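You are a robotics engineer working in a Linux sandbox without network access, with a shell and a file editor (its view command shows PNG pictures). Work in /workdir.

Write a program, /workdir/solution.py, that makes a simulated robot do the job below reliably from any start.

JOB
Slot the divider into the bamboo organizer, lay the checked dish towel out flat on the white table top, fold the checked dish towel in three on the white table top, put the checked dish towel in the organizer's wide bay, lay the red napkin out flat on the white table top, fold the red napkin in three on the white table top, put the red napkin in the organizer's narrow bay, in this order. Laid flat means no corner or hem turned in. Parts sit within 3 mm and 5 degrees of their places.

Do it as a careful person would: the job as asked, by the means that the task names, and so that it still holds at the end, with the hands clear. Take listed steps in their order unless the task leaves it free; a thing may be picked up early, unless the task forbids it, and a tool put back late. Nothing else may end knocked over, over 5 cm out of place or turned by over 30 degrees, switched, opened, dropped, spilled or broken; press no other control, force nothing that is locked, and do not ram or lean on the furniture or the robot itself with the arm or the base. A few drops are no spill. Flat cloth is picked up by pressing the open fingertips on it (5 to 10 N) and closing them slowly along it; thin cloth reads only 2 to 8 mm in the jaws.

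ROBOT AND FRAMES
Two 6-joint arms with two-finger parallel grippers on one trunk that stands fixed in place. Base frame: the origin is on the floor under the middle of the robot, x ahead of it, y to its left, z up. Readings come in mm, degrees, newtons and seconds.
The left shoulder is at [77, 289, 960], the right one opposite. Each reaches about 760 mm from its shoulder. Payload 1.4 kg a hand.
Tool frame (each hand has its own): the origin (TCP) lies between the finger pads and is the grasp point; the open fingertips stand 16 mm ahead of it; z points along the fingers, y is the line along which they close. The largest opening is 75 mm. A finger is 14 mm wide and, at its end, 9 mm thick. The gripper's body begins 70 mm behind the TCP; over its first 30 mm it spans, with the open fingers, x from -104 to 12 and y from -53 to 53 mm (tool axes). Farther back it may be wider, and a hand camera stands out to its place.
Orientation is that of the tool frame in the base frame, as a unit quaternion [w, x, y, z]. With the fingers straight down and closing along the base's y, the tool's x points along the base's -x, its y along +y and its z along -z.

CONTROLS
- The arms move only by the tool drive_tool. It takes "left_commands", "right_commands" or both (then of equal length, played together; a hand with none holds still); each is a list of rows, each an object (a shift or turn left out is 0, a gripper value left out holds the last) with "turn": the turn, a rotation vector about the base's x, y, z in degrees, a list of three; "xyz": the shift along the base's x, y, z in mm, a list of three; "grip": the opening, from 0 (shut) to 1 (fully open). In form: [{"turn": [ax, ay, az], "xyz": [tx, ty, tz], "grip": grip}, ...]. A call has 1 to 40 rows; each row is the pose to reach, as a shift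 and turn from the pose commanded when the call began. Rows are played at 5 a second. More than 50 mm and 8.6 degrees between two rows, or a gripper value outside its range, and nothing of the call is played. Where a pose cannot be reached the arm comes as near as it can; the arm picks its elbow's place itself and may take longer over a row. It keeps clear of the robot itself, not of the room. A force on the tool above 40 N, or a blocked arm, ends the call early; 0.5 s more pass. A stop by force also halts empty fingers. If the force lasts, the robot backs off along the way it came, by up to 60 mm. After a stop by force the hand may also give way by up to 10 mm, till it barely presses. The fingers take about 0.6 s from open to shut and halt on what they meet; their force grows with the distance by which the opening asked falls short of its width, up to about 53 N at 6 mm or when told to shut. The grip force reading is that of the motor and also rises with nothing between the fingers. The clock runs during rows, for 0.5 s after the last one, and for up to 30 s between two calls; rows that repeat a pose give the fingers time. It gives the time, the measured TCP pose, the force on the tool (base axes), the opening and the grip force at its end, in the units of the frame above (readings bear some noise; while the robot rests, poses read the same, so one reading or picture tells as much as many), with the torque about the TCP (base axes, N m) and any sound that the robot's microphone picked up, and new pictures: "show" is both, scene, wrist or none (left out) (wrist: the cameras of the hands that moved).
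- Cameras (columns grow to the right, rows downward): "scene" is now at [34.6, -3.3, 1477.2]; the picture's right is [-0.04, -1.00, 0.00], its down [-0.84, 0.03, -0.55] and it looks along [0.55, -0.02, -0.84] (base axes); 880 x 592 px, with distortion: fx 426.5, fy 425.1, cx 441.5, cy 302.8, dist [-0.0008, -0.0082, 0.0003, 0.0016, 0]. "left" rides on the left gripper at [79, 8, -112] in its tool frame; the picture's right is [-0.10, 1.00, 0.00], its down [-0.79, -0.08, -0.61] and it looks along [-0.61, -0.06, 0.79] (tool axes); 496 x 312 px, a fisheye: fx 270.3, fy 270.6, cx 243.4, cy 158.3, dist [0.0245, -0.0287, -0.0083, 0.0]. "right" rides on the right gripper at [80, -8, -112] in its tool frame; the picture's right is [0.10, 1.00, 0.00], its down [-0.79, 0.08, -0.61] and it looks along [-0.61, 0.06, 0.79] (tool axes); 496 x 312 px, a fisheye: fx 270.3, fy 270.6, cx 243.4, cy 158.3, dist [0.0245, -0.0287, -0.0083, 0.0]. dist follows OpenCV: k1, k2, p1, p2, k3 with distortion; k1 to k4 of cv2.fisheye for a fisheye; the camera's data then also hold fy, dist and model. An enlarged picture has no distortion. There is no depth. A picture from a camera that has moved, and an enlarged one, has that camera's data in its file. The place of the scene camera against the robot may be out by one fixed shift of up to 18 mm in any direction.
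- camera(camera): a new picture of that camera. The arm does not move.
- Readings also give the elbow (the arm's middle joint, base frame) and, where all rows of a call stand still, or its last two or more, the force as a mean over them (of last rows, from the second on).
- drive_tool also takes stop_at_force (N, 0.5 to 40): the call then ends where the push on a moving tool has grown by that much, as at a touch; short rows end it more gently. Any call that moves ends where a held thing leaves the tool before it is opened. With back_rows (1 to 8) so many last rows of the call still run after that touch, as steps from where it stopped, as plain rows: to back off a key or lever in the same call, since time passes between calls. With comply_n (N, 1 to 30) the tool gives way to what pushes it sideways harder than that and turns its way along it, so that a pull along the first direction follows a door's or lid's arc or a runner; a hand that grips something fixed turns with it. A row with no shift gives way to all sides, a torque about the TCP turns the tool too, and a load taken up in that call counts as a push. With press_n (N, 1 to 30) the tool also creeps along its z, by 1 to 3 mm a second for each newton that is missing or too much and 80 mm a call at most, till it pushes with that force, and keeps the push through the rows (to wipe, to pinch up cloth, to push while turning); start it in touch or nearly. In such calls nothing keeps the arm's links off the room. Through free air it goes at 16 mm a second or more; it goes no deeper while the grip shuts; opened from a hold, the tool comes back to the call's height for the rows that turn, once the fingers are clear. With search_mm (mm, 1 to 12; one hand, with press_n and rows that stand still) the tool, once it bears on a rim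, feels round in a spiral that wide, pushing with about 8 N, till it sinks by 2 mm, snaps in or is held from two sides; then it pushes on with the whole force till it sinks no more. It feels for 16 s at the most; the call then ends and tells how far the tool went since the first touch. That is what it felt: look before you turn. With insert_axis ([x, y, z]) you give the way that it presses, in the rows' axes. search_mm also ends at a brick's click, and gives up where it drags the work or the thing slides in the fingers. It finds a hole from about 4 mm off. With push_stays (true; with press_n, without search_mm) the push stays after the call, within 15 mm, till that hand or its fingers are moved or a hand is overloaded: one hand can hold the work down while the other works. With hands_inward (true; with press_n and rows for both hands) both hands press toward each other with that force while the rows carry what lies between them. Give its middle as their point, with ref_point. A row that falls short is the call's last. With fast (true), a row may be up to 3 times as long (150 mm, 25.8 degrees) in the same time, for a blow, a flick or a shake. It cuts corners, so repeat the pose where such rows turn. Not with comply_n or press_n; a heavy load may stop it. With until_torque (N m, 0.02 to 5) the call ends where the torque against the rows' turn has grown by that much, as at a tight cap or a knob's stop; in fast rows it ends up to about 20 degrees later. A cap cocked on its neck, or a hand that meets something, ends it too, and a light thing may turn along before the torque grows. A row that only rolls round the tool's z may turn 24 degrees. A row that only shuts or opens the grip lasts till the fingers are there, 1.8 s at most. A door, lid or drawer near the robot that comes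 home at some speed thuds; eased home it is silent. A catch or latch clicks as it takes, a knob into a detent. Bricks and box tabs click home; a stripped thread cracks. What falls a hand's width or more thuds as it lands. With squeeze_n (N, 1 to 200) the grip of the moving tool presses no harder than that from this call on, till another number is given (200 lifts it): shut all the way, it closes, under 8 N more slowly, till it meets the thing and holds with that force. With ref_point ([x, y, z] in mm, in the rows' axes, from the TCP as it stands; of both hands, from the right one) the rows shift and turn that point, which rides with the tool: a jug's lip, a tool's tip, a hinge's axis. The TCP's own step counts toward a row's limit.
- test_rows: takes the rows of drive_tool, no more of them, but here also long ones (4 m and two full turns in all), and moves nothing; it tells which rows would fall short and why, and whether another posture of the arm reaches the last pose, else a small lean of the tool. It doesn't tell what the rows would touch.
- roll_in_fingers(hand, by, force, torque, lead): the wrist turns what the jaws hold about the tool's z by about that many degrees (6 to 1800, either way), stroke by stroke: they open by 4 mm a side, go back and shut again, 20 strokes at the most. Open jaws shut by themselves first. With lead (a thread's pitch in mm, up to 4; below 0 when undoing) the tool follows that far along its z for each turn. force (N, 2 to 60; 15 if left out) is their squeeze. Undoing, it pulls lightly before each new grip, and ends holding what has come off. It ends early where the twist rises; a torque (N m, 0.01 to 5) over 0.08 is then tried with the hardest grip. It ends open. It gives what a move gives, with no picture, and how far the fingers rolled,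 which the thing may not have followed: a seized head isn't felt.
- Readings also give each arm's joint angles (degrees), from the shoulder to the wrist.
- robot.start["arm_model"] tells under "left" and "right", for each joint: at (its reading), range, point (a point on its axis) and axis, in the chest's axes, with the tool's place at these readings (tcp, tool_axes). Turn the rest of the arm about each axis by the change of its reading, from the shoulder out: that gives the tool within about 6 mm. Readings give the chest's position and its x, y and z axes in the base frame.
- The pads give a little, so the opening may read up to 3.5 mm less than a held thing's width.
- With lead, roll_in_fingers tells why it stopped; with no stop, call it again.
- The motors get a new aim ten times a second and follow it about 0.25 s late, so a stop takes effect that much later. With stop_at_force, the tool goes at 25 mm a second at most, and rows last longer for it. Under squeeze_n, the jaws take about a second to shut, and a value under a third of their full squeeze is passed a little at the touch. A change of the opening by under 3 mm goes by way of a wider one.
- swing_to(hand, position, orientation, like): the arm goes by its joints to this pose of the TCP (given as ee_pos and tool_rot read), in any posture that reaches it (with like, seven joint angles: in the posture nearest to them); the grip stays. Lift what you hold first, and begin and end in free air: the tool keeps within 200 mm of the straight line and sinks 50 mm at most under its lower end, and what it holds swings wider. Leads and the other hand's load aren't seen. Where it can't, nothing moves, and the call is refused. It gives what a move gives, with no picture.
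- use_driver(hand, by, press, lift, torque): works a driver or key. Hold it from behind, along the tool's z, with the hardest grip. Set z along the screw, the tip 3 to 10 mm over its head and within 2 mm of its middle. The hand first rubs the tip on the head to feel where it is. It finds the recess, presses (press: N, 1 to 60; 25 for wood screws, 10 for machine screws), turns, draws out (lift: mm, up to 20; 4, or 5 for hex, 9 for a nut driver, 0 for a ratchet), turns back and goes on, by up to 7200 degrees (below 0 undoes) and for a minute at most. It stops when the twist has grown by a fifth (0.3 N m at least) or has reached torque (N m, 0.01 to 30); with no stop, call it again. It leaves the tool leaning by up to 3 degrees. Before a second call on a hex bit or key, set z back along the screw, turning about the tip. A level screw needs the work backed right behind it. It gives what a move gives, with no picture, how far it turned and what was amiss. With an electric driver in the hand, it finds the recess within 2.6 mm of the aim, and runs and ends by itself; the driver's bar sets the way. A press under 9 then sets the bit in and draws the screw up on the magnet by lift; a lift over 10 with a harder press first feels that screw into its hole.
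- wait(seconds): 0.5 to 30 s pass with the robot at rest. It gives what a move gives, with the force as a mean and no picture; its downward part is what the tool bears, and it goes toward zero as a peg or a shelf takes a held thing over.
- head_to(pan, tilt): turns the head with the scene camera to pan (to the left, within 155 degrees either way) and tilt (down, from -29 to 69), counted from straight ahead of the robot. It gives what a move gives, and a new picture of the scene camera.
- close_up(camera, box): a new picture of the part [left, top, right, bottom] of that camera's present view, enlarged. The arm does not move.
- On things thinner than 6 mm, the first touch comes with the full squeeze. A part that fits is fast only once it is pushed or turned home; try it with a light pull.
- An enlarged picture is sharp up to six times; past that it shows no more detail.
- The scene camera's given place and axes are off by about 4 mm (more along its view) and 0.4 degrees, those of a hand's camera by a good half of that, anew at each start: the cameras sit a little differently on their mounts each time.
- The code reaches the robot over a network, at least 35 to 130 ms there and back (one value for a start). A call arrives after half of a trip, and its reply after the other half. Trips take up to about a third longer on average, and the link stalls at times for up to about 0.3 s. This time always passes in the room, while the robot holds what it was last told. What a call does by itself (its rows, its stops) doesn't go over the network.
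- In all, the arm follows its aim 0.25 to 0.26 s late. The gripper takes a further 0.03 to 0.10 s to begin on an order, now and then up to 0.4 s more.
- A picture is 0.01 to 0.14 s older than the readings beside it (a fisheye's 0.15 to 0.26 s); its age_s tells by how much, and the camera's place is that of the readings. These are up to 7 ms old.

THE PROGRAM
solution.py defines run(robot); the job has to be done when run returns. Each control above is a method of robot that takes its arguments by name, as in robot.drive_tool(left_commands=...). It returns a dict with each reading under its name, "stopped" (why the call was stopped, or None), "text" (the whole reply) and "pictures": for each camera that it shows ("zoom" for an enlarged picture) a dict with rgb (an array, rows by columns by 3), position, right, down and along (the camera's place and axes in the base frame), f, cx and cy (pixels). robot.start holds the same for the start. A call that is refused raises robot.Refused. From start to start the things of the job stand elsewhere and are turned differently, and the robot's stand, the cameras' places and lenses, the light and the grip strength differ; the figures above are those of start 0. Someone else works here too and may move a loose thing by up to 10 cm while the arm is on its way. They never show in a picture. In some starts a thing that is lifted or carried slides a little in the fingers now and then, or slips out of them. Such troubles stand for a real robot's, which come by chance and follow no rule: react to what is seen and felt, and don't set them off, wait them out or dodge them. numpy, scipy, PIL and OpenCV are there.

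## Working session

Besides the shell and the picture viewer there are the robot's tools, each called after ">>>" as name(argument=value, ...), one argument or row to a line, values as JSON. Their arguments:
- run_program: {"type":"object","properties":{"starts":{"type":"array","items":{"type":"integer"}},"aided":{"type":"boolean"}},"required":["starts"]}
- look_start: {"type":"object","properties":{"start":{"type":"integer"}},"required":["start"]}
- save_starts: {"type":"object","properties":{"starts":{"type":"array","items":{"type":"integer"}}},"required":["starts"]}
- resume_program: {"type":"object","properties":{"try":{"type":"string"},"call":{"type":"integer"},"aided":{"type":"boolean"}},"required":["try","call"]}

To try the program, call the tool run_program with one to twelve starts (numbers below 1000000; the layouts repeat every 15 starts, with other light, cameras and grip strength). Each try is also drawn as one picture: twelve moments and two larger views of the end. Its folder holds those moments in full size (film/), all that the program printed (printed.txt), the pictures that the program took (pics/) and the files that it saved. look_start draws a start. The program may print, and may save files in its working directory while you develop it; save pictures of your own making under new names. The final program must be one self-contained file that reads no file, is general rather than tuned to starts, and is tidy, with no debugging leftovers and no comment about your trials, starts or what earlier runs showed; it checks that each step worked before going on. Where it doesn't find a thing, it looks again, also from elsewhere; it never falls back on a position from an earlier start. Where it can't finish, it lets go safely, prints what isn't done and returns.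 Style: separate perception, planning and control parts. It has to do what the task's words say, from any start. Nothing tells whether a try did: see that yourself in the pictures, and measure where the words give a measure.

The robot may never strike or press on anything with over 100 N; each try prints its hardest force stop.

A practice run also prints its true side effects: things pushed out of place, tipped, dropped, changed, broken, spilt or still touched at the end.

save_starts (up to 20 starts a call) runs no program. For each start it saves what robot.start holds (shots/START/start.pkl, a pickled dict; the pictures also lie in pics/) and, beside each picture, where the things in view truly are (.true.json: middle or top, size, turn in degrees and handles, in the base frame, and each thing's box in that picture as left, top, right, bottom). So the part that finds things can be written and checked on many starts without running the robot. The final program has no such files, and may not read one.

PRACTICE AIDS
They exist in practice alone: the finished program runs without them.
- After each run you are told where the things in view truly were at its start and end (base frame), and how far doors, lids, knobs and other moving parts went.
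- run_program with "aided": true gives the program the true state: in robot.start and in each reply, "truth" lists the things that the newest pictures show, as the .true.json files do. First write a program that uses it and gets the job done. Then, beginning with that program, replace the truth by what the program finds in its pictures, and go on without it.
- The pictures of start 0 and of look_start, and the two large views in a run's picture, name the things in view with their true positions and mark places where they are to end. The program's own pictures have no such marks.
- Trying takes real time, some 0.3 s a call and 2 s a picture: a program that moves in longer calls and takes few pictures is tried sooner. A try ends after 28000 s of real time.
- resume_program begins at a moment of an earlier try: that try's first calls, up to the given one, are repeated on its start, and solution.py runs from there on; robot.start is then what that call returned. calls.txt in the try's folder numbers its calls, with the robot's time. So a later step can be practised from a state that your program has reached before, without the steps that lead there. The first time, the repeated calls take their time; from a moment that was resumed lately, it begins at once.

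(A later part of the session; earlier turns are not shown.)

```bash
cd /workdir; cat src/d_ctl.py src/e_retry.py src/h_run.py
```

```text
# ---------------------------------------------------------------------------------------------
# Control
# ---------------------------------------------------------------------------------------------

FAST, CARRY, SLOW = 210.0, 120.0, 40.0
PRESS_GIVE = 1.8
PLANNED_GAP, LEAST_GAP, GUARD = 11.0, 2.0, 6.0
ROWS_PER_SECOND, ROWS_PER_CALL, ROW_TURN = 5.0, 40, 7.5
DOWN_SPEEDS, OUT_SPEEDS = [FAST, CARRY, CARRY], [CARRY, FAST, FAST]


class Arms:
    """Both arms, moved in true poses and kept clear of each other."""

    def __init__(self, robot):
        self.robot = robot
        self.state = dict(robot.start)
        self.settled = True
        self.errors = {hand: ArmErrors(hand) for hand in SIDE}

    def call(self, control, **arguments):
        try:
            reply = getattr(self.robot, control)(**arguments)
        except self.robot.Refused as refusal:
            raise Setback(f"{control} was refused: {refusal}") from refusal
        self.state.update(reply)
        self.settled = control == "wait" or (self.settled and control not in ("drive_tool", "swing_to"))
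        return reply

    def reading(self, hand):
        w, x, y, z = self.state[hand + "_tool_rot"]
        rot = Rotation.from_quat([x, y, z, w]).as_matrix()
        return Pose(np.array(self.state[hand + "_ee_pos"]) + FINGER_REACH * rot[:, 2], rot)

    def pose(self, hand):
        return self.errors[hand].correct(self.reading(hand))

    def force(self, hand):
        return np.array(self.state[hand + "_wrist_force"], float)

    def opening(self, hand):
        return self.state[hand + "_opening"]

    def hand_picture(self, hand):
        """A picture from the hand's camera, taken once the hand is at rest."""
        if not self.settled:
            self.call("wait", seconds=0.8)
        data = self.call("camera", camera=hand)["pictures"][hand]
        return Picture(data).remount(self.reading(hand), self.pose(hand), self.errors[hand].camera)

    def aim(self, hand, pose):
        """The reading at which the hand truly stands at the pose, leant if reaching needs it."""
        return within_reach(hand, self.errors[hand].correct(pose, -1), 4.0)

    def play(self, rows, grips=None, heed_slips=True, **options):
        """Drive through read poses, one a row; gives why it stopped early, or None.

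        `grips` gives a hand one opening (mm), or one for each row.
        """
        count, first, origins = len(next(iter(rows.values()))), 0, None
        while first < count:
            origins, last, commands = origins or {hand: self.reading(hand) for hand in rows}, first + ROWS_PER_CALL, {}
            for hand, poses in rows.items():
                lines = [{"xyz": (pose.tcp - origins[hand].tcp).tolist(),
                          "turn": turn_between(origins[hand].rot, pose.rot).tolist()} for pose in poses[first:last]]
                if grips and hand in grips:
                    for line, width in zip(lines, np.broadcast_to(grips[hand], count)[first:]):
                        line["grip"] = min(float(width / FULL_OPENING), 1.0)
                commands[hand + "_commands"] = lines
            reply = self.call("drive_tool", **commands, **options)
            if reply["stopped"] and (heed_slips or "left the tool" not in reply["stopped"]):
                return reply["stopped"]
            short = re.search(r"(?:as far as the arm can:|stopped in) row (\d+)", reply["text"])
            first = first + int(short.group(1)) if short else min(last, count)
            origins = None if short else {hand: poses[first - 1] for hand, poses in rows.items()}
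        return None

    def readings(self):
        return {hand: self.reading(hand) for hand in SIDE}

    def corrected(self, readings):
        return {hand: self.errors[hand].correct(pose) for hand, pose in readings.items()}

    def route(self, ways, speed, start=None):
        """Rows through the waypoints, at these speeds (mm/s) for the legs, eased in and out."""
        track, clock = [start or self.readings()], [0.0]
        here = self.corrected(track[0])
        legs = len(next(iter(ways.values())))
        for leg, leg_speed in enumerate(np.broadcast_to(speed, legs)):
            goal = {hand: ways[hand][leg] for hand in ways}
            parts = 1 + int(max(max(norm(goal[h].tip - here[h].tip) / 25, norm(turn_between(here[h].rot, goal[h].rot)) / 8)
                                for h in ways))
            for part in range(1, parts + 1):
                last, step = track[-1], {h: self.aim(h, here[h].toward(goal[h], part / parts)) for h in ways}
                clock.append(clock[-1] + 1e-3 + max(
                    max(norm(step[h].tcp - last[h].tcp) * ROWS_PER_SECOND / leg_speed,
                        norm(turn_between(last[h].rot, step[h].rot)) / ROW_TURN) for h in ways))
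                track.append(step)
            here = goal
        count, paces = 0, np.zeros(0)
        while paces.sum() < clock[-1]:
            count += 1
            paces = np.minimum(1.0, 0.45 * np.minimum(np.arange(count) + 1, count - np.arange(count)))
        marks = np.interp(np.cumsum(paces) * clock[-1] / paces.sum(), clock, np.arange(len(clock)))
        firsts = np.minimum(marks.astype(int), len(track) - 2)
        return {h: [track[i][h].toward(track[i + 1][h], mark - i) for i, mark in zip(firsts, marks)] for h in ways}

    def gap(self, readings):
        """How near the arms come to each other, truly or by the robot's own, more wary reckoning."""
        return min(arm_gap(self.corrected(readings)), arm_gap(readings) - GUARD)

    def gap_at(self, poses):
        return self.gap({hand: self.errors[hand].correct(pose, -1) for hand, pose in poses.items()})

    def passable(self, rows, start, gap=LEAST_GAP):
        """Whether the arms keep this far apart and within their joints' ranges on these rows."""
        least_gap = min(gap, self.gap(start) - 5)
        least_room = min(-4.0, *(joint_room(hand, start[hand]) - 3 for hand in rows))
        return all(self.gap({**start, **row}) > least_gap
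                   and all(joint_room(hand, pose) > least_room for hand, pose in row.items())
                   for row in (dict(zip(rows, poses)) for poses in zip(*rows.values())))

    def after(self, start, ways, speed, gap):
        """The readings at the end of these ways; None where the arms cannot pass along them."""
        rows = self.route(ways, speed, start)
        return {**start, **{hand: poses[-1] for hand, poses in rows.items()}} if self.passable(rows, start, gap) else None

    def find_moves(self, start, choice, poses, speed, gap=PLANNED_GAP):
        """Passable ways out of `choice(poses)`, for the hands together or else in turn, and the readings after them."""
        for groups in [[list(poses)]] + [[[hand], [OTHER[hand]]] for hand in poses if len(poses) > 1]:
            moves, now = [], start
            for group in groups:
                trials = ((ways, self.after(now, ways, speed, gap)) for ways in choice({hand: poses[hand] for hand in group}))
                ways, now = next((trial for trial in trials if trial[1]), (None, None))
                if not now:
                    break
                moves.append(ways)
            else:
                return moves, now
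        return None, None

    def can_follow(self, ways):
        """Whether the hands can come down on these ways, follow them and draw back again."""
        if not ways:
            return False
        now = self.find_moves(self.readings(), ways_down, {h: way[0].shifted(UP * HOVER) for h, way in ways.items()}, DOWN_SPEEDS)[1]
        now = now and self.after(now, {hand: way + [way[-1].shifted(UP * HOVER)] for hand, way in ways.items()}, CARRY, PLANNED_GAP)
        return bool(now and self.find_moves(now, ways_out, self.corrected({h: now[h] for h in ways}), OUT_SPEEDS)[1])

    def move(self, ways, speed=FAST, grips=None, hold=0, **options):
        """Move hands through lists of true poses; a Setback if they cannot pass or do not arrive."""
        rows = {hand: poses + poses[-1:] * hold for hand, poses in self.route(ways, speed).items()}
        if not self.passable(rows, self.readings()):
            raise Setback("the arms cannot pass along their ways")
        stopped = self.play(rows, grips, **options)
        if stopped and "left the tool" in stopped:
            raise Setback("the held thing slipped out")
        if stopped:
            raise Setback(stopped)
        if max(norm(self.reading(hand).tip - rows[hand][-1].tip) for hand in rows) > 50:
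            raise Setback("a hand did not arrive")

    def shift(self, shifts, speed=SLOW, **options):
        self.move({hand: [self.pose(hand).shifted(shift)] for hand, shift in shifts.items()}, speed, **options)

    def stand(self, hands, rows, grips=None, **options):
        return self.play({hand: [self.reading(hand)] * rows for hand in hands}, grips, **options)

    def get_there(self, choice, poses, speed, **options):
        moves = next(filter(None, (self.find_moves(self.readings(), choice, poses, speed, gap)[0]
                                   for gap in (2 * PLANNED_GAP, PLANNED_GAP, LEAST_GAP + 2))), None)
        if not moves:
            raise Setback("the arms find no way past each other")
        for ways in moves:
            self.move(ways, speed, **options)

    def hover(self, goals, opening):
        """Come down from above to just over these poses."""
        self.get_there(ways_down, {hand: goal.shifted(UP * HOVER) for hand, goal in goals.items()}, DOWN_SPEEDS,
                       grips=dict.fromkeys(goals, opening), hold=1)

    def park(self):
        """Rise and draw back out of the scene camera's view; where no way is found, the arms swing back by their joints."""
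        def away():
            return {hand: self.pose(hand) for hand in SIDE if norm(self.pose(hand).tip - PARKED[hand].tip) > 40}

        with suppress(Setback):
            if away():
                self.get_there(ways_out, away(), OUT_SPEEDS, heed_slips=False,
                               grips={hand: max(self.opening(hand), 20) for hand in SIDE})
        for hand in list(away()) * 2:
            with suppress(Setback):
                if hand in away():
                    self.swing_back(hand)
        if away():
            raise Setback("the arms cannot draw back")
        for errors in self.errors.values():
            errors.trim[:] = 0

    def swing_back(self, hand):
        log('swing back', hand)  # dev
        with suppress(Setback):
            self.play({hand: [self.reading(hand).shifted(UP * height) for height in range(15, 121, 15)]}, heed_slips=False)
        goal = self.aim(hand, PARKED[hand])
        x, y, z, w = Rotation.from_matrix(goal.rot).as_quat()
        self.call("swing_to", hand=hand, position=goal.tcp.tolist(), orientation=[w, x, y, z],
                  like=list(self.robot.start[hand + "_joint angles"]))

    def touch_down(self, hands, press):
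        """Let the fingertips sink till they bear on what is below them with about `press` newtons."""
        for _ in range(12):
            before = {hand: self.reading(hand).tip[2] for hand in hands}
            self.press({hand: [self.reading(hand)] * 4 for hand in hands}, press)
            if all(before[h] - self.reading(h).tip[2] < 2 or self.force(h)[2] > max(0.8 * press, 5) for h in hands):
                return
        raise Setback("the fingers meet nothing below them")

    def press(self, rows, press, grips=None):
        """Play rows while the fingertips keep pressing down."""
        stopped = self.play(rows, grips, heed_slips=False, press_n=press, insert_axis=[0, 0, -1])
        if stopped:
            raise Setback(stopped)

    def slide(self, ways, press, speed=80.0):
        """Draw the fingertips, which rest at the ways' beginnings, along them with a light push."""
        offsets = {hand: self.pose(hand).tip - way[0].tip for hand, way in ways.items()}
        rows = self.route({hand: [pose.shifted(offsets[hand]) for pose in way[1:]] for hand, way in ways.items()}, speed)
        self.press({hand: poses + poses[-1:] * 2 for hand, poses in rows.items()}, press)
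        self.shift({hand: UP * 18 for hand in ways}, 60)

    def work_through(self, hand, poses, widths, rows=4):
        """Move a hand through these poses with an opening for each, in so many rows from one to the next."""
        shares = np.arange(1, rows + 1) / rows
        steps = [self.aim(hand, start.toward(end, share)) for start, end in zip(poses, poses[1:]) for share in shares]
        grips = [start + (end - start) * share for start, end in zip(widths, widths[1:]) for share in shares]
        stopped = self.play({hand: steps + steps[-1:] * 3}, {hand: grips + grips[-1:] * 3}, heed_slips=False)
        if stopped:
            raise Setback(stopped)

    def work_fingers(self, hands, widths, press):
        """Take the pressing fingers through these openings, with a slight creep that keeps the joints from sticking."""
        rows = {hand: [self.reading(hand).shifted(0.3 * row * at_height(self.reading(hand).rot[:2, 1], 0))
                       for row in range(len(widths))] for hand in hands}
        self.press(rows, press, dict.fromkeys(hands, widths))

    def gather(self, hands, press):
        """Shut the open fingertips slowly along the cloth that they press on, and lift a little."""
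        self.work_fingers(hands, PLEAT_WIDTH * np.array([0.8, 0.6, 0.4, 0.2, 0, 0]), press)
        self.play(self.route({hand: [self.pose(hand).shifted(UP * 12)] for hand in hands}, 30))

    def smooth_out(self, hands, press=6.0):
        """Let go by undoing the pinch, which presses the gathered cloth flat again."""
        self.touch_down(hands, press)
        self.work_fingers(hands, PLEAT_WIDTH * np.array([0.2, 0.4, 0.6, 0.8, 1, 1, 1]), press)
        self.shift({hand: UP * 25 for hand in hands}, 60)


def let_go(station):
    """Lower whatever the hands hold to just over what lies below, open them and draw back."""
    arms = station.arms
    holding = [hand for hand in SIDE if 0.45 < arms.opening(hand) < 15]
    if holding:
        with suppress(Setback):
            arms.move({hand: [lowered(arms.pose(hand), station.level, station.obstacles)] for hand in holding}, 80)
        arms.stand(holding, 3, dict.fromkeys(holding, 30), heed_slips=False)
    arms.park()


def retry(station, count, step, *arguments):
    """Try a step up to `count` times, letting go in between."""
    for _ in range(count - 1):
        try:
            return step(station, *arguments)
        except Setback:
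            let_go(station)
    return step(station, *arguments)


def run(robot):
    station, done = Station(robot), Counter()
    try:
        get_ready(station)
        slot_divider(station)
        done["divider"] = 1
        keep(station, 's0')  # dev
        for cloth in (TOWEL, NAPKIN):
            put_away(station, cloth, done)
    except Setback as setback:
        print(f"Stopped, as {setback}.")
        with suppress(Setback):
            let_go(station)
    left = ["slot the divider"][done["divider"]:]
    for cloth in (TOWEL, NAPKIN):
        left += [step.format(cloth.name) for step in CLOTH_STEPS][done[cloth]:]
    print(f"Not done: {', '.join(left)}." if left else "Done: the divider is in its slot, and both cloths lie folded in their bays.")
```

```bash
cd /workdir; cat src/e_look.py src/f_div.py
```

```text
# ---------------------------------------------------------------------------------------------
# Looking about
# ---------------------------------------------------------------------------------------------

class Station:
    """The robot at its table: it looks, and keeps what it has found."""
    GAZES = ((0.0, 56.0), (-25.0, 54.0), (25.0, 54.0), (0.0, 44.0))

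    def __init__(self, robot):
        self.arms = Arms(robot)
        self.gaze = self.scene = self.organizer = self.rest = self.front = self.slot = None
        self.level, self.camera_shift = TABLE_HEIGHT, np.zeros(3)

    @property
    def obstacles(self):
        return [box for box in (self.organizer, self.rest) if box]

    def scene_picture(self, data):
        return Picture({**data, "position": data["position"] - self.camera_shift})

    def overview(self):
        self.scene = self.scene_picture(self.arms.call("camera", camera="scene")["pictures"]["scene"])
        return self.scene

    def close_up(self, points, margin=10):
        pixels, size = self.scene.project(np.array(points, float)), np.array(self.scene.rgb.shape[1::-1])
        box = np.r_[np.clip(pixels.min(0) - margin, 0, size - 20), np.clip(pixels.max(0) + margin, 20, size)]
        return self.scene_picture(self.arms.call("close_up", camera="scene", box=[int(v) for v in box])["pictures"]["zoom"])

    def whole_view(self):
        return TopView(self.scene, (200, -650), (950, 600), self.level, 3.0)

    def look_for(self, find, *what):
        """Find a thing in a new picture; where it is not found, look again with the head turned."""
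        for gaze in self.GAZES:
            if gaze != self.gaze:
                self.arms.call("head_to", pan=gaze[0], tilt=gaze[1])
                self.gaze = gaze
            self.overview()
            try:
                return find(*what)
            except Setback:
                if gaze == self.GAZES[-1]:
                    raise

    def search(self, find, *what):
        """Take the hands out of the view and look for a thing."""
        self.arms.park()
        return self.look_for(find, *what)

    def fit_organizer(self, x, y, yaw):
        """The organizer near a guess, the length of its outline that agrees, and the picture of it."""
        picture = self.close_up(Box.standing([x, y], self.level, yaw, ORGANIZER_SIZE + 20).corners())
        values, agreeing = fit_boxes(picture, lambda v: [Box.standing(v[:2], v[3], v[2], ORGANIZER_SIZE)],
                                     [x, y, yaw, self.level], [20, 20, 5, 0.01 if self.organizer else 15], 30)
        log('organizer', values[:2] - D['off'][:2], values[2], agreeing)  # dev
        return Box.standing(values[:2], values[3], values[2], ORGANIZER_SIZE), agreeing, picture

    def find_organizer(self):
        """Fit the organizer where it last stood, else wherever a wooden patch of its size shows."""
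        guesses = [[*box.centre[:2], box.yaw] for box in [self.organizer] if box]
        for centre, sides, yaw in wood_patches(self.whole_view(), self.scene.origin, 45):
            if norm(sides - ORGANIZER_SIZE[:2] - 20) < 70:
                guesses.append([*centre, wrap(yaw, 90)])
        for guess in guesses:
            box, agreeing, picture = self.fit_organizer(*guess)
            if agreeing > 600:
                self.organizer, self.level = box, box.foot
                return picture
        raise Setback("the organizer is not in view")

    def organizer_stays(self):
        """Whether the organizer still stands where it did; an arm may hide part of it."""
        self.overview()
        box, agreeing, _ = self.fit_organizer(*self.organizer.centre[:2], self.organizer.yaw)
        return agreeing > 300 and norm(box.corners() - self.organizer.corners()).max() < 4

    def follow_organizer(self):
        """Keep track of the organizer while an arm hides part of it; tells whether it is seen well enough."""
        self.overview()
        box, agreeing, _ = self.fit_organizer(*self.organizer.centre[:2], self.organizer.yaw)
        shift = norm(box.corners() - self.organizer.corners()).max()
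        if agreeing > 550 and shift > 1.5:
            self.organizer = box
        return agreeing > 550 or (agreeing > 300 and shift < 4)

    def survey(self):
        """Find the organizer, the side of its slot and the table's front edge."""
        picture = self.find_organizer()
        self.slot = slot_side(picture, self.organizer)
        self.front = front_edge(self.whole_view())

    def recentre(self):
        """Put the error that both arms seem to share down to the place of the scene camera."""
        poses = {hand: Pose(np.array([430.0, 80 * side, self.level]), pointing(-30 * side, 10)) for hand, side in SIDE.items()}
        shift = np.mean([pose.tip - poses[hand].tip for hand, pose in self.arms.corrected(poses).items()], axis=0)
        for errors in self.arms.errors.values():
            errors.shift_arm(-shift)
        self.organizer.centre = self.organizer.centre - shift
        self.camera_shift, self.level, self.front = self.camera_shift + shift, self.level - shift[2], self.front - shift[0]
        D['off'] = D['off'] - shift; log('recentre', shift, D['off'])  # dev

    def loose_wood(self):
        return wood_patches(self.whole_view(), self.scene.origin, 6, self.organizer)

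    def find_divider(self):
        """The divider where it stands, in its rest or in the organizer."""
        for centre, sides, yaw in self.loose_wood():
            if 200 < sides[0] < 360 and 25 < sides[1] < 110:
                guess = [*centre, yaw, 0]
                picture = self.close_up(divider_in_rest(guess, self.level)[0].corners(), 20)
                values, agreeing = fit_boxes(picture, lambda v: divider_in_rest(v, self.level), guess, [20, 20, 5, 20], 25)
                if agreeing > 380:
                    divider, self.rest = divider_in_rest(values, self.level)
                    return divider
        picture = self.find_organizer()
        guesses = [self.seat().moved([0, aside, abs(pitch) / 7.5 * RIM / 2], pitch) for aside in (-10, 0, 10) for pitch in (-7.5, 0, 7.5)]
        guesses += [self.slantwise()] + standing_places(picture, self.organizer)
        divider, agreeing = max((fit_divider(picture, guess, 8) for guess in guesses), key=lambda fit: fit[1])
        log('in organizer', self.seat().offset(divider), divider.yaw, agreeing)  # dev
        if agreeing < 280:
            raise Setback("the divider is not in view")
        return divider

    def find_rest(self):
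        """Note where the empty rest stands, if it shows."""
        for centre, sides, yaw in self.loose_wood():
            if norm(sides - REST_SIZE[:2] - 12) < 30:
                picture = self.close_up(Box.standing(centre, self.level, yaw, REST_SIZE + 30).corners())
                values, agreeing = fit_boxes(picture, lambda v: [Box.standing(v[:2], self.level, v[2], REST_SIZE)],
                                             [*centre, yaw], [10, 10, 5], 15)
                if agreeing > 150:
                    self.rest = Box.standing(values[:2], self.level, values[2], REST_SIZE)

    def measure_divider(self, guess, gate):
        self.overview()
        return fit_divider(self.close_up(guess.corners(), 15 + gate // 2), guess, gate)

    def measure_held_divider(self, guess):
        hand_picture = self.arms.hand_picture("right")
        self.overview()
        return fit_held_divider(hand_picture, self.close_up(guess.corners(), 25), guess, self.organizer)

    def seat(self):
        """The divider as it stands in the slot."""
        height = ORGANIZER_FLOOR + (DIVIDER_SIZE[2] - ORGANIZER_SIZE[2]) / 2
        return Box(self.organizer.point([0, self.slot * SLOT_OFFSET, height]), self.organizer.rot, DIVIDER_SIZE)

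    def slantwise(self):
        """The divider as it stands free on the organizer's floor, from corner to corner."""
        return self.seat().moved([0, -self.slot * SLOT_OFFSET, 0], yaw=40)

    def check_seated(self):
        """A Setback unless the divider's outline fits the slot better than with an end left on the rim."""
        self.find_organizer()
        seat = self.seat()
        picture = self.close_up(seat.corners(), 25)
        seen, agreeing = fit_divider(picture, seat, 8)
        raised = max(fit_divider(picture, seat.moved(UP * RIM / 2, pitch), 8)[1] for pitch in (-7.5, 7.5))
        log('seated', seat.offset(seen), agreeing, raised)  # dev
        if agreeing < max(200, raised) or abs(seat.offset(seen)[1]) > 2.5:
            raise Setback("the divider is not seen in the slot")

    def bay(self, cloth):
        """The floor of the bay that the cloth belongs in."""
        side = -self.slot if cloth.wide_bay else self.slot
        wall = side * (ORGANIZER_SIZE[1] / 2 - ORGANIZER_WALL)
        divider = self.slot * SLOT_OFFSET + side * DIVIDER_SIZE[1] / 2
        return Sheet(self.organizer.point([0, (wall + divider) / 2, 0])[:2], self.organizer.yaw,
                     ORGANIZER_SIZE[0] - 2 * ORGANIZER_WALL, abs(wall - divider))

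    def home(self, cloth):
        return home_sheet(cloth, self.organizer, self.rest, self.front)

    def shows_in(self, cloth, place):
        """Whether the last picture shows some of the cloth in this place or at its border."""
        view = self.whole_view()
        return any(place.beyond(line).min() < 12 for line in view.outlines(view.cloth_mask(cloth), 1500))

    def find_cloth(self, cloth, height=1.0):
        """The cloth's outline, taken to lie this high over the table."""
        view = TopView(self.scene, (200, -650), (950, 600), self.level + height, 3.0)
        lines = view.outlines(view.cloth_mask(cloth), 1500)
        if not lines:
            raise Setback(f"the {cloth.name} is not in view")
        points = np.vstack([line for line in lines if norm(line.mean(0) - lines[0].mean(0)) < cloth.length])
        low, high = points.min(0) - 35, points.max(0) + 35
        picture = self.close_up([[x, y, self.level + height] for x in (low[0], high[0]) for y in (low[1], high[1])], 0)
        self.picture = picture  # dev
        view = TopView(picture, low, high, self.level + height)
        lines = view.outlines(view.cloth_mask(cloth), 1500)
        if not lines:
            raise Setback(f"the {cloth.name} is not clear in the picture")
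        return Sighting(cloth, view, lines[0])

    def free_spot(self, wish):
        """The bare place on the table nearest to `wish`."""
        view = self.whole_view()
        bare = view.seen & (np.abs(view.warm) < 0.2) & (view.light > -0.7)
        places = view.points[view.morph(view.morph(bare, cv2.MORPH_CLOSE, 3), cv2.MORPH_ERODE, 36)][:, :2]
        if not len(places):
            raise Setback("there is no bare place on the table")
        return places[np.argmin(norm(places - wish))]


# ---------------------------------------------------------------------------------------------
# The job: getting ready and slotting the divider
# ---------------------------------------------------------------------------------------------

def calibrate(station, hand):
    """Learn an arm's errors from its camera's views of the organizer and a touch on the table."""
    arms, views = station.arms, []
    errors = arms.errors[hand] = ArmErrors(hand)
    station.search(station.find_organizer)
    centre, spot = station.organizer.centre, station.free_spot([360, 130 * SIDE[hand] + 50])
    if norm(centre - FOOT[hand]) < 600:
        stands = [(-155, 0, 250, 0, 8), (-35, 0, 160, 0, 0), (-90, 110, 170, -25, 0), (-10, 220, 130, -75, 0)]
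    else:
        stands = [(-130, 340, 170, -60, 20), (0, 320, 130, -85, 20), (-5, 220, 130, -70, 30), (-90, 200, 190, -55, 35)]
    for x, y, height, yaw, pitch in stands:
        tip = at_height(centre[:2] + [x, y], station.level + height)
        arms.move({hand: [Pose(tip, pointing(yaw, pitch))]}, grips={hand: 0}, hold=1)
        views.append((arms.reading(hand), arms.hand_picture(hand)))
    errors.camera = np.median([camera_slip(picture, pose) for pose, picture in views], axis=0)
    for pose, picture in views:
        picture.remount(pose, pose, errors.camera)
    fit_arm_errors(errors, views, station.organizer)
    down = Pose(at_height(spot, station.level), pointing(azimuth(hand, spot)))
    arms.move({hand: [down.shifted(UP * 130), down.shifted(UP * 22)]}, [FAST, CARRY])
    arms.touch_down([hand], 7)
    sag = arms.pose(hand).tip[2] - station.level
    log('cal', hand, errors.values, sag)  # dev
    if abs(sag) > 20:
        raise Setback(f"the {hand} hand does not meet the table where it is seen")
    errors.shift_arm(-sag * UP)
    arms.shift({hand: UP * 15})
    if not station.search(station.organizer_stays):
        raise Setback("the organizer has moved")


def get_ready(station):
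    station.search(station.survey)
    for hand in ("right", "left"):
        retry(station, 3, calibrate, hand)
    station.recentre()


def take_divider(station):
    """Grip the divider's top edge and lift it; gives it as carried."""
    arms = station.arms
    divider = station.search(station.find_divider)
    grasp = plan_divider_grasp(divider)
    if grasp is None:
        raise Setback("the divider is out of reach")
    back = -grasp.open_pose.rot[:, 2]
    hover = grasp.open_pose.shifted(25 * (back + UP))
    arms.move({"right": [hover.shifted(70 * UP + 40 * back), hover]}, [FAST, CARRY], {"right": 46}, hold=2)
    seen, agreeing = station.measure_divider(divider, 6)
    if agreeing < 60 or abs(divider.offset(seen)[1]) > 3:
        raise Setback("the divider has moved")
    for _ in range(2):
        arms.move({"right": [grasp.open_pose]}, SLOW, hold=1)
    closing = [arms.aim("right", grasp.open_pose.toward(grasp.shut_pose, share)) for share in np.arange(1, 7) / 6]
    arms.play({"right": closing}, {"right": [42, 38, 34, 30, 26, 22]})
    held, upward = grasp.shut_pose, grasp.divider.rot[:, 2]
    for _ in range(4):
        arms.move({"right": [held]}, SLOW, hold=2)
        arms.stand(["right"], 5, {"right": [17, 12, 6, 0, 0]})
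        log('closed', arms.opening("right"), (arms.pose("right").tip - held.tip) @ grasp.divider.rot)  # dev
        if arms.opening("right") > 11:
            held = held.shifted(5 * upward)
        elif arms.opening("right") > 4 and (arms.pose("right").tip - held.tip) @ upward < 4:
            break
        arms.stand(["right"], 2, {"right": 22})
    else:
        raise Setback("the fingers do not shut well on the divider")
    arms.move({"right": [held.shifted(UP * 30), held.shifted(UP * 100)]}, [25, CARRY])
    return Carried(held, grasp.divider)


def holds_divider(arms):
    return 4 < arms.opening("right") < 11


def bring(arms, carried, boxes, speed, hold=0):
    """Carry the divider through these places."""
    if not holds_divider(arms):
        raise Setback("the divider is not in the hand")
    arms.move({"right": [carried.pose(box) for box in boxes]}, speed, hold=hold)


def stand_slantwise(station, carried):
    """Press the carried divider on the organizer's floor, which levels it; gives it as carried then."""
    arms = station.arms
    for _ in range(3):
        bring(arms, carried, [station.slantwise().moved(UP * 110)], CARRY)
        if station.follow_organizer():
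            break
        bring(arms, carried, [Box.standing(WAITING, station.level + 170, 0, DIVIDER_SIZE)], CARRY, hold=2)
        station.look_for(station.find_organizer)
    slantwise = station.slantwise()
    bring(arms, carried, [slantwise.moved(UP * 12)], CARRY, hold=1)
    arms.touch_down(["right"], 6)
    touching = arms.pose("right").shifted(UP * PRESS_GIVE)
    box = carried.box(touching)
    return Carried(touching, box.moved(UP * (slantwise.centre - box.centre), pitch=np.degrees(np.arcsin(box.rot[2, 0]))))


def true_up(station, carried):
    """Level the carried divider, then look how it hangs over the slot."""
    carried, arms = stand_slantwise(station, carried), station.arms
    bring(arms, carried, [carried.box(arms.pose("right")).moved(UP * (RIM + 27))], CARRY)
    bring(arms, carried, [entering(station.seat(), depth) for depth in (-32, -12)], [CARRY, SLOW], hold=2)
    seen = station.measure_held_divider(carried.box(arms.pose("right")))
    log('trued', carried.box(arms.pose("right")).offset(seen), seen.yaw - carried.box(arms.pose("right")).yaw)  # dev
    return Carried(arms.pose("right"), seen)


def ease_in(station, carried, aside):
    """Lead the divider's near end into the slot and let the far end follow; tells whether it reached the floor."""
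    arms, seat = station.arms, station.seat().moved([0, aside, 0])
    for _ in range(4):
        bring(arms, carried, [entering(seat, -30), entering(seat, -7)], SLOW, hold=2)
        log('hover', entering(seat, -7).offset(carried.box(arms.pose("right"))))  # dev
        if norm(entering(seat, -7).offset(carried.box(arms.pose("right")))[:2]) < 1.2:
            break
    tlog(station, 'hover')  # dev
    bring(arms, carried, [entering(seat, 28), entering(seat, 31, 0)], 20)
    log('down', entering(seat, 31, 0).offset(carried.box(arms.pose("right"))))  # dev
    for press in (6, 10):
        arms.touch_down(["right"], press)
        offset = seat.offset(carried.box(arms.pose("right")))
        log('pressed', press, offset); tlog(station, 'press')  # dev
        if not 0.5 < offset[2] < 7:
            break
    return offset[2] < 5 and abs(offset[1]) < 6


def draw_out(station):
    """Lift the divider clear of the rim; where the organizer may have come up with it, press both down and lift again."""
    arms = station.arms
    for press in (0, 18):
        if press:
            log('press down again')  # dev
            arms.touch_down(["right"], press)
        arms.shift({"right": UP * max(station.level + 125 - arms.pose("right").tip[2], 0)}, 25)
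        if station.follow_organizer():
            return


def insert_divider(station):
    """Take the divider and seat it in the organizer's slot."""
    arms, carried = station.arms, take_divider(station)
    for aside in (0, 0, -2, 2):
        try:
            if ease_in(station, true_up(station, carried), aside):
                break
        except Setback:
            if not holds_divider(arms):
                raise
        draw_out(station)
    else:
        stand_slantwise(station, carried)
    arms.stand(["right"], 2, {"right": 30})
    arms.shift({"right": UP * 50}, 80)
    station.search(station.check_seated)


def slot_divider(station):
    retry(station, 4, insert_divider)
    station.find_rest()
```

```bash
cd /workdir; cat src/g_cloth.py
```

```text
# ---------------------------------------------------------------------------------------------
# The job: flattening, folding and stowing a cloth
# ---------------------------------------------------------------------------------------------

CLOTH_STEPS = ("lay the {} flat", "fold the {} in three", "lay the {} neatly in its bay")
MOST_SLIDES = 36


@dataclass
class Tries:
    """How often each step has been taken on a cloth; `corners` counts the corners drawn out in vain."""
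    slides: int = 0
    clearings: int = 0
    folds: int = 0
    nudges: int = 0
    corners: Counter = field(default_factory=Counter)


def set_down(station, goals, press):
    """Lower the fingertips from just above these poses till they press on the cloth."""
    station.arms.move({hand: [goal.shifted(UP * height) for height in (12, 6)] for hand, goal in goals.items()}, [60, SLOW])
    station.arms.touch_down(goals, press)


def land(station, sighting, goals, opening, press, thickness=1.0):
    """Set fingertips on the cloth, see through the hands' cameras where they truly are, and mend that."""
    arms = station.arms
    arms.hover(goals, opening)
    set_down(station, goals, press)
    for hand in goals:
        pose, trim = arms.pose(hand), arms.errors[hand].trim
        sunk = station.level + thickness / 2 + 7 * abs(pose.rot[2, 0]) - pose.tip[2]
        trim[2] = np.clip(sunk, -8, 8)
        shift, likeness = match_views(sighting, arms.hand_picture(hand), arms.pose(hand), arms.opening(hand),
                                      station.level + thickness)
        log('match', hand, shift, likeness, 'z', sunk, 'off', pose.tip[:2] - shift - goals[hand].tip[:2])  # dev
        if likeness < 0.45:
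            raise Setback(f"the {sighting.cloth.name} is not where it was seen")
        if likeness > 0.75 and sunk > -12:
            trim[:2] = -shift
    astray = {hand: goal for hand, goal in goals.items() if norm((arms.pose(hand).tip - goal.tip)[:2]) > 4}
    if astray:
        arms.shift({hand: UP * 14 for hand in astray}, 60)
        set_down(station, astray, press)


def slide_cloth(station, sighting, ways, thickness=1.0, press=3.5):
    """Take the cloth along the table under the shut fingertips."""
    if ways is None:
        raise Setback(f"the {sighting.cloth.name} is out of reach")
    log('slide', {hand: (way[0].tip[:2] - D['off'][:2], way[-1].tip[:2] - D['off'][:2]) for hand, way in ways.items()})  # dev
    land(station, sighting, {hand: way[0] for hand, way in ways.items()}, 0, press, thickness)
    station.arms.slide(ways, press)


def pinch_up(station, sighting, pinches):
    """Pinch the cloth with each hand; a hand that gets nothing tries again."""
    arms = station.arms
    for attempt, (roll, press) in enumerate(((0, 7), (-1.5, 9), (1.5, 9), (0, 12))):
        goals = {hand: pinch.pose(station.level + 0.5, roll) for hand, pinch in pinches.items()}
        if attempt:
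            set_down(station, goals, press)
        else:
            land(station, sighting, goals, PLEAT_WIDTH, press)
        corners(station, sighting.cloth, sighting.sheet, 'L')  # dev
        arms.gather(pinches, press)
        corners(station, sighting.cloth, sighting.sheet, 'P'); [snap(arms, hand, 'P') for hand in SIDE]  # dev
        log('pinched', {hand: arms.opening(hand) for hand in pinches})  # dev
        pinches = {hand: pinch for hand, pinch in pinches.items() if arms.opening(hand) < 0.45}
        if not pinches:
            return
        arms.smooth_out(pinches)
    raise Setback(f"the fingers do not get hold of the {sighting.cloth.name}")


def pleats_neat(station, sighting):
    """Whether each hand holds one plain pleat."""
    arms = station.arms
    flaws = [pleat_flaws(sighting, arms.hand_picture(hand), arms.pose(hand).tip[:2], station.level) for hand in SIDE]
    log('flaws', np.array(flaws[::-1]).ravel())  # dev
    return all(abs(loss) < 12 and bulge < 10 for loss, bulge in flaws) and max(map(arms.opening, SIDE)) < 5


def make_room(station, place):
    """Push the napkin out of this place."""
    napkin = station.find_cloth(NAPKIN)
    log('make room')  # dev
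    slide_cloth(station, napkin, plan_clearing(napkin, place, station.level, station.obstacles))


def shake_out(station, sighting, home):
    """Lift the cloth by a tip, so that layers which slide as one fall apart, and lay it down again."""
    arms = station.arms
    shakes = plan_shakes(sighting, home, station.level, station.obstacles)
    pinches, ways = next((shake for shake in shakes if arms.can_follow(shake[1])), (None, None))
    if pinches is None:
        raise Setback(f"the {sighting.cloth.name} is out of reach")
    log('shake', {h: (p.spot - D['off'][:2], round(p.yaw), p.pitch) for h, p in pinches.items()})  # dev
    pinch_up(station, sighting, pinches)
    arms.move({hand: way[1:-1] for hand, way in ways.items()}, CARRY, hold=4)
    zoom(station, 'shake', (150, -300), (900, 500))  # dev
    arms.move({hand: way[-1:] for hand, way in ways.items()}, CARRY)
    arms.stand(ways, 3, dict.fromkeys(ways, 30))


def flatten(station, cloth, tries):
    """Draw the corners out till the cloth lies flat in its place; gives it as last seen.

    What is still turned in then is let hang over the table's edge, where it falls open; a square cloth is turned
    to bring each of its hems there.
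    """
    best, idle, hung = 0.0, 0, False
    for attempt in range(MOST_SLIDES - tries.slides):
        sighting, home = station.search(station.find_cloth, cloth), station.home(cloth)
        slack, sheet, scene = sighting.slack(), sighting.sheet, (station.level, station.obstacles)
        placed = norm(sheet.corners() - home.corners()).max() < 20 and sheet.corners()[:, 0].min() > station.front - 3
        if slack < 5.5 + min(attempt / 4, 5) and placed:
            return sighting
        tries.slides += 1
        if cloth == TOWEL and tries.clearings < 3 and station.shows_in(NAPKIN, home):
            tries.clearings += 1
            make_room(station, home)
            continue
        idle, best = 0 if sighting.cover > best + 0.015 else idle + 1, max(best, sighting.cover)
        if attempt and not idle:
            tries.corners.clear()
        if idle > 9 or (idle > 3 and best < 0.7) or (not attempt and tries.folds and sighting.cover < 0.4):
            best, hung = 0.0, False
            shake_out(station, sighting, home)
            continue
        squared = slack < 70 and abs(sighting.turned()) < 10
        ways = None
        if slack > 5.5 and (squared or (idle > 1 and sighting.cover > 0.7)):
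            narrow = cloth.length - sheet.span > 18 and cloth.width - sheet.depth < 10
            if cloth.length == cloth.width and (narrow or hung and slack > 15):
                ways, hung = plan_quarter_turn(sighting, home, *scene), False
                log('edge turn', ways is not None)  # dev
            elif not hung or idle > 3:
                ways, hung, best = plan_edge_hang(sighting, home, *scene, station.front), True, 0.0
                log('edge hang', ways is not None)  # dev
        if not station.arms.can_follow(ways):
            choice = plan_slides(sighting, home, *scene, station.front, tries.corners)
            corners, ways = next((slides for slides in choice if station.arms.can_follow(slides[1])), (None, None))
            tries.corners[corners] += 1
        slide_cloth(station, sighting, ways)
    raise Setback(f"the {cloth.name} does not lie flat")


def fold_in_three(station, sighting, choosy):
    """Lift the flat cloth by the crease after its left third and lay that on the right hem."""
    def through(pinches, places):
        return carrying(pinches, sheet, places, station.level, arms.gap_at)

    arms, sheet = station.arms, sighting.sheet
    rise, over = fold_arc(sighting.cloth)
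    pinches = next((pinches for pinches in plan_crease_holds(sighting, station.level, station.obstacles)[:40]
                    if arms.can_follow({hand: [pinches[hand].pose(station.level)] + way
                                        for hand, way in through(pinches, rise + over).items()})), None)
    if pinches is None:
        raise Setback(f"the hands cannot reach both ends of the {sighting.cloth.name}'s crease")
    log('fold', {h: (p.spot - D['off'][:2], round(p.yaw), p.pitch) for h, p in pinches.items()})  # dev
    corners(station, sighting.cloth, sheet, 'F')  # dev
    pinch_up(station, sighting, pinches)
    if not pleats_neat(station, sighting) and choosy:
        arms.smooth_out(SIDE)
        raise Setback(f"the {sighting.cloth.name} bunches up in the fingers")
    arms.move(through(pinches, rise), 70, hold=1)
    corners(station, sighting.cloth, sheet, 'U'); [snap(arms, hand, 'U') for hand in SIDE]  # dev
    arms.move(through(pinches, over), 70, hold=1)
    log('end', {h: (arms.pose(h).tip - D['off'], round(np.degrees(np.arcsin(arms.pose(h).rot[2, 1]))), arms.opening(h)) for h in SIDE})  # dev
    corners(station, sighting.cloth, sheet, 'E'); [snap(arms, hand, 'end') for hand in SIDE]  # dev
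    arms.stand(SIDE, 2, dict.fromkeys(SIDE, 20))
    arms.move(through(pinches, over[-1] + np.array([(-30, 0, 0), (-34, 35, 0)])), 60)
    arms.park(); corners(station, sighting.cloth, sheet, 'R')  # dev


def draw_to_edge(station, sighting):
    """Draw the folded strip's end out over the table's edge, which also pulls the strip straight."""
    slide_cloth(station, sighting, plan_overhang(sighting, station.level, station.obstacles, station.front), thickness=6)


def take_strip(station, sighting):
    """Clamp all layers of the folded strip at the table's edge; gives the place on the edge."""
    arms, sheet = station.arms, sighting.sheet
    draw_to_edge(station, sighting)
    edge = at_height([station.front, sheet.centre[1]], station.level)
    poses, widths = scooping(edge)
    arms.move({"right": [arms.pose("right").shifted(UP * 25), poses[0]]}, CARRY, {"right": FULL_OPENING})
    arms.move({"right": poses[1:2]}, 60, hold=2)
    snap(arms, 'right', 'dip')  # dev
    arms.move({"right": poses[2:3]}, SLOW, hold=2)
    arms.work_through("right", poses[2:], widths[2:])
    snap(arms, 'right', 'clamp'); log('clamped', arms.opening('right'))  # dev
    if arms.opening("right") < 2.0:
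        raise Setback(f"the fingers do not get hold of the folded {sighting.cloth.name}")
    return edge


def stow(station, sighting):
    """Take the folded strip by its near end and lay it into its bay."""
    arms, cloth = station.arms, sighting.cloth
    station.find_organizer()
    edge = take_strip(station, sighting)
    tail = station.look_for(station.find_cloth, cloth, 4).line[:, 0]
    hanging = np.clip(np.percentile(tail, 92) - arms.pose("right").tip[0], cloth.width - 70, cloth.width - 20)
    log('hanging', np.percentile(tail, 92) - arms.pose("right").tip[0], 'bite', cloth.width - hanging)  # dev
    arms.move({"right": stowing_ways(edge, cloth, hanging, station.bay(cloth), station.level)[0]}, 100, hold=2)
    arms.errors["right"].trim[:] = 0
    for _ in range(3):
        _, crossing, laying, wiping = stowing_ways(edge, cloth, hanging, station.bay(cloth), station.level)
        arms.move({"right": crossing}, CARRY, hold=2)
        if station.organizer_stays():
            break
        arms.move({"right": crossing[:1]}, CARRY, hold=2)
        station.look_for(station.find_organizer)
    snap(arms, 'right', 'hang'); log('hang', arms.opening('right'))  # dev
    arms.move({"right": laying[:4]}, CARRY, hold=2); snap(arms, 'right', 'low'); laying = laying[4:]  # dev
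    arms.move({"right": laying}, 80, hold=2)
    log('laid', arms.pose('right').tip - D['off'], arms.opening('right')); snap(arms, 'right', 'laid')  # dev
    arms.stand(["right"], 3, {"right": 22})
    snap(arms, 'right', 'open'); zoom(station, 'open', (320, -480), (680, -160))  # dev
    arms.move({"right": wiping}, 60)
    snap(arms, 'right', 'wiped')  # dev


def nudge(station, sighting, shift):
    """Draw a strip along the floor of its bay."""
    ways = plan_nudge(sighting, station.bay(sighting.cloth), shift, station.level)
    if ways is None:
        raise Setback(f"the fingers cannot reach the {sighting.cloth.name} in its bay")
    station.arms.hover({"right": ways["right"][0]}, 0)
    set_down(station, {"right": ways["right"][0]}, 3.5)
    station.arms.slide(ways, 3.5, 40)


def put_away(station, cloth, done):
    """Look how the cloth lies and take the step that this calls for, till it lies in its bay.

    `done` counts the steps (lay flat, fold, stow) that are seen to have worked.
    """
    reason, tries, pulled = f"the {cloth.name} does not come to lie well", Tries(), False
    for _ in range(16):
        try:
            sighting = station.search(station.find_cloth, cloth, 6)
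            station.find_organizer()
            if done[cloth] and station.bay(cloth).beyond(sighting.middle) < 0:
                sighting = station.find_cloth(cloth, ORGANIZER_FLOOR + 4)
                shift = misplacement(sighting, station.bay(cloth))
                zoom(station, 'done', (320, -480), (680, -160)); log(truth(cloth.name))  # dev
                if shift is None or tries.nudges == 3:
                    done[cloth] += shift is None and sighting.fold_error() < 40
                    return
                tries.nudges += 1
                nudge(station, sighting, shift)
            elif done[cloth] and sighting.fold_error() < 14 + 8 * tries.folds:
                done[cloth] = 2
                keep(station, 'fold' + cloth.name[0])  # dev
                stow(station, sighting)
            elif done[cloth] and sighting.humped_strip() and not pulled:
                pulled = True
                log('pull straight')  # dev
                draw_to_edge(station, sighting)
            else:
                done[cloth] = 0
                sighting = flatten(station, cloth, tries)
                done[cloth], pulled = 1, False
                keep(station, 'flat' + cloth.name[0])  # dev
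                tries.folds += 1
                fold_in_three(station, sighting, choosy=tries.folds < 5)
        except Setback as setback:
            reason = setback
            let_go(station)
    raise Setback(reason)
```

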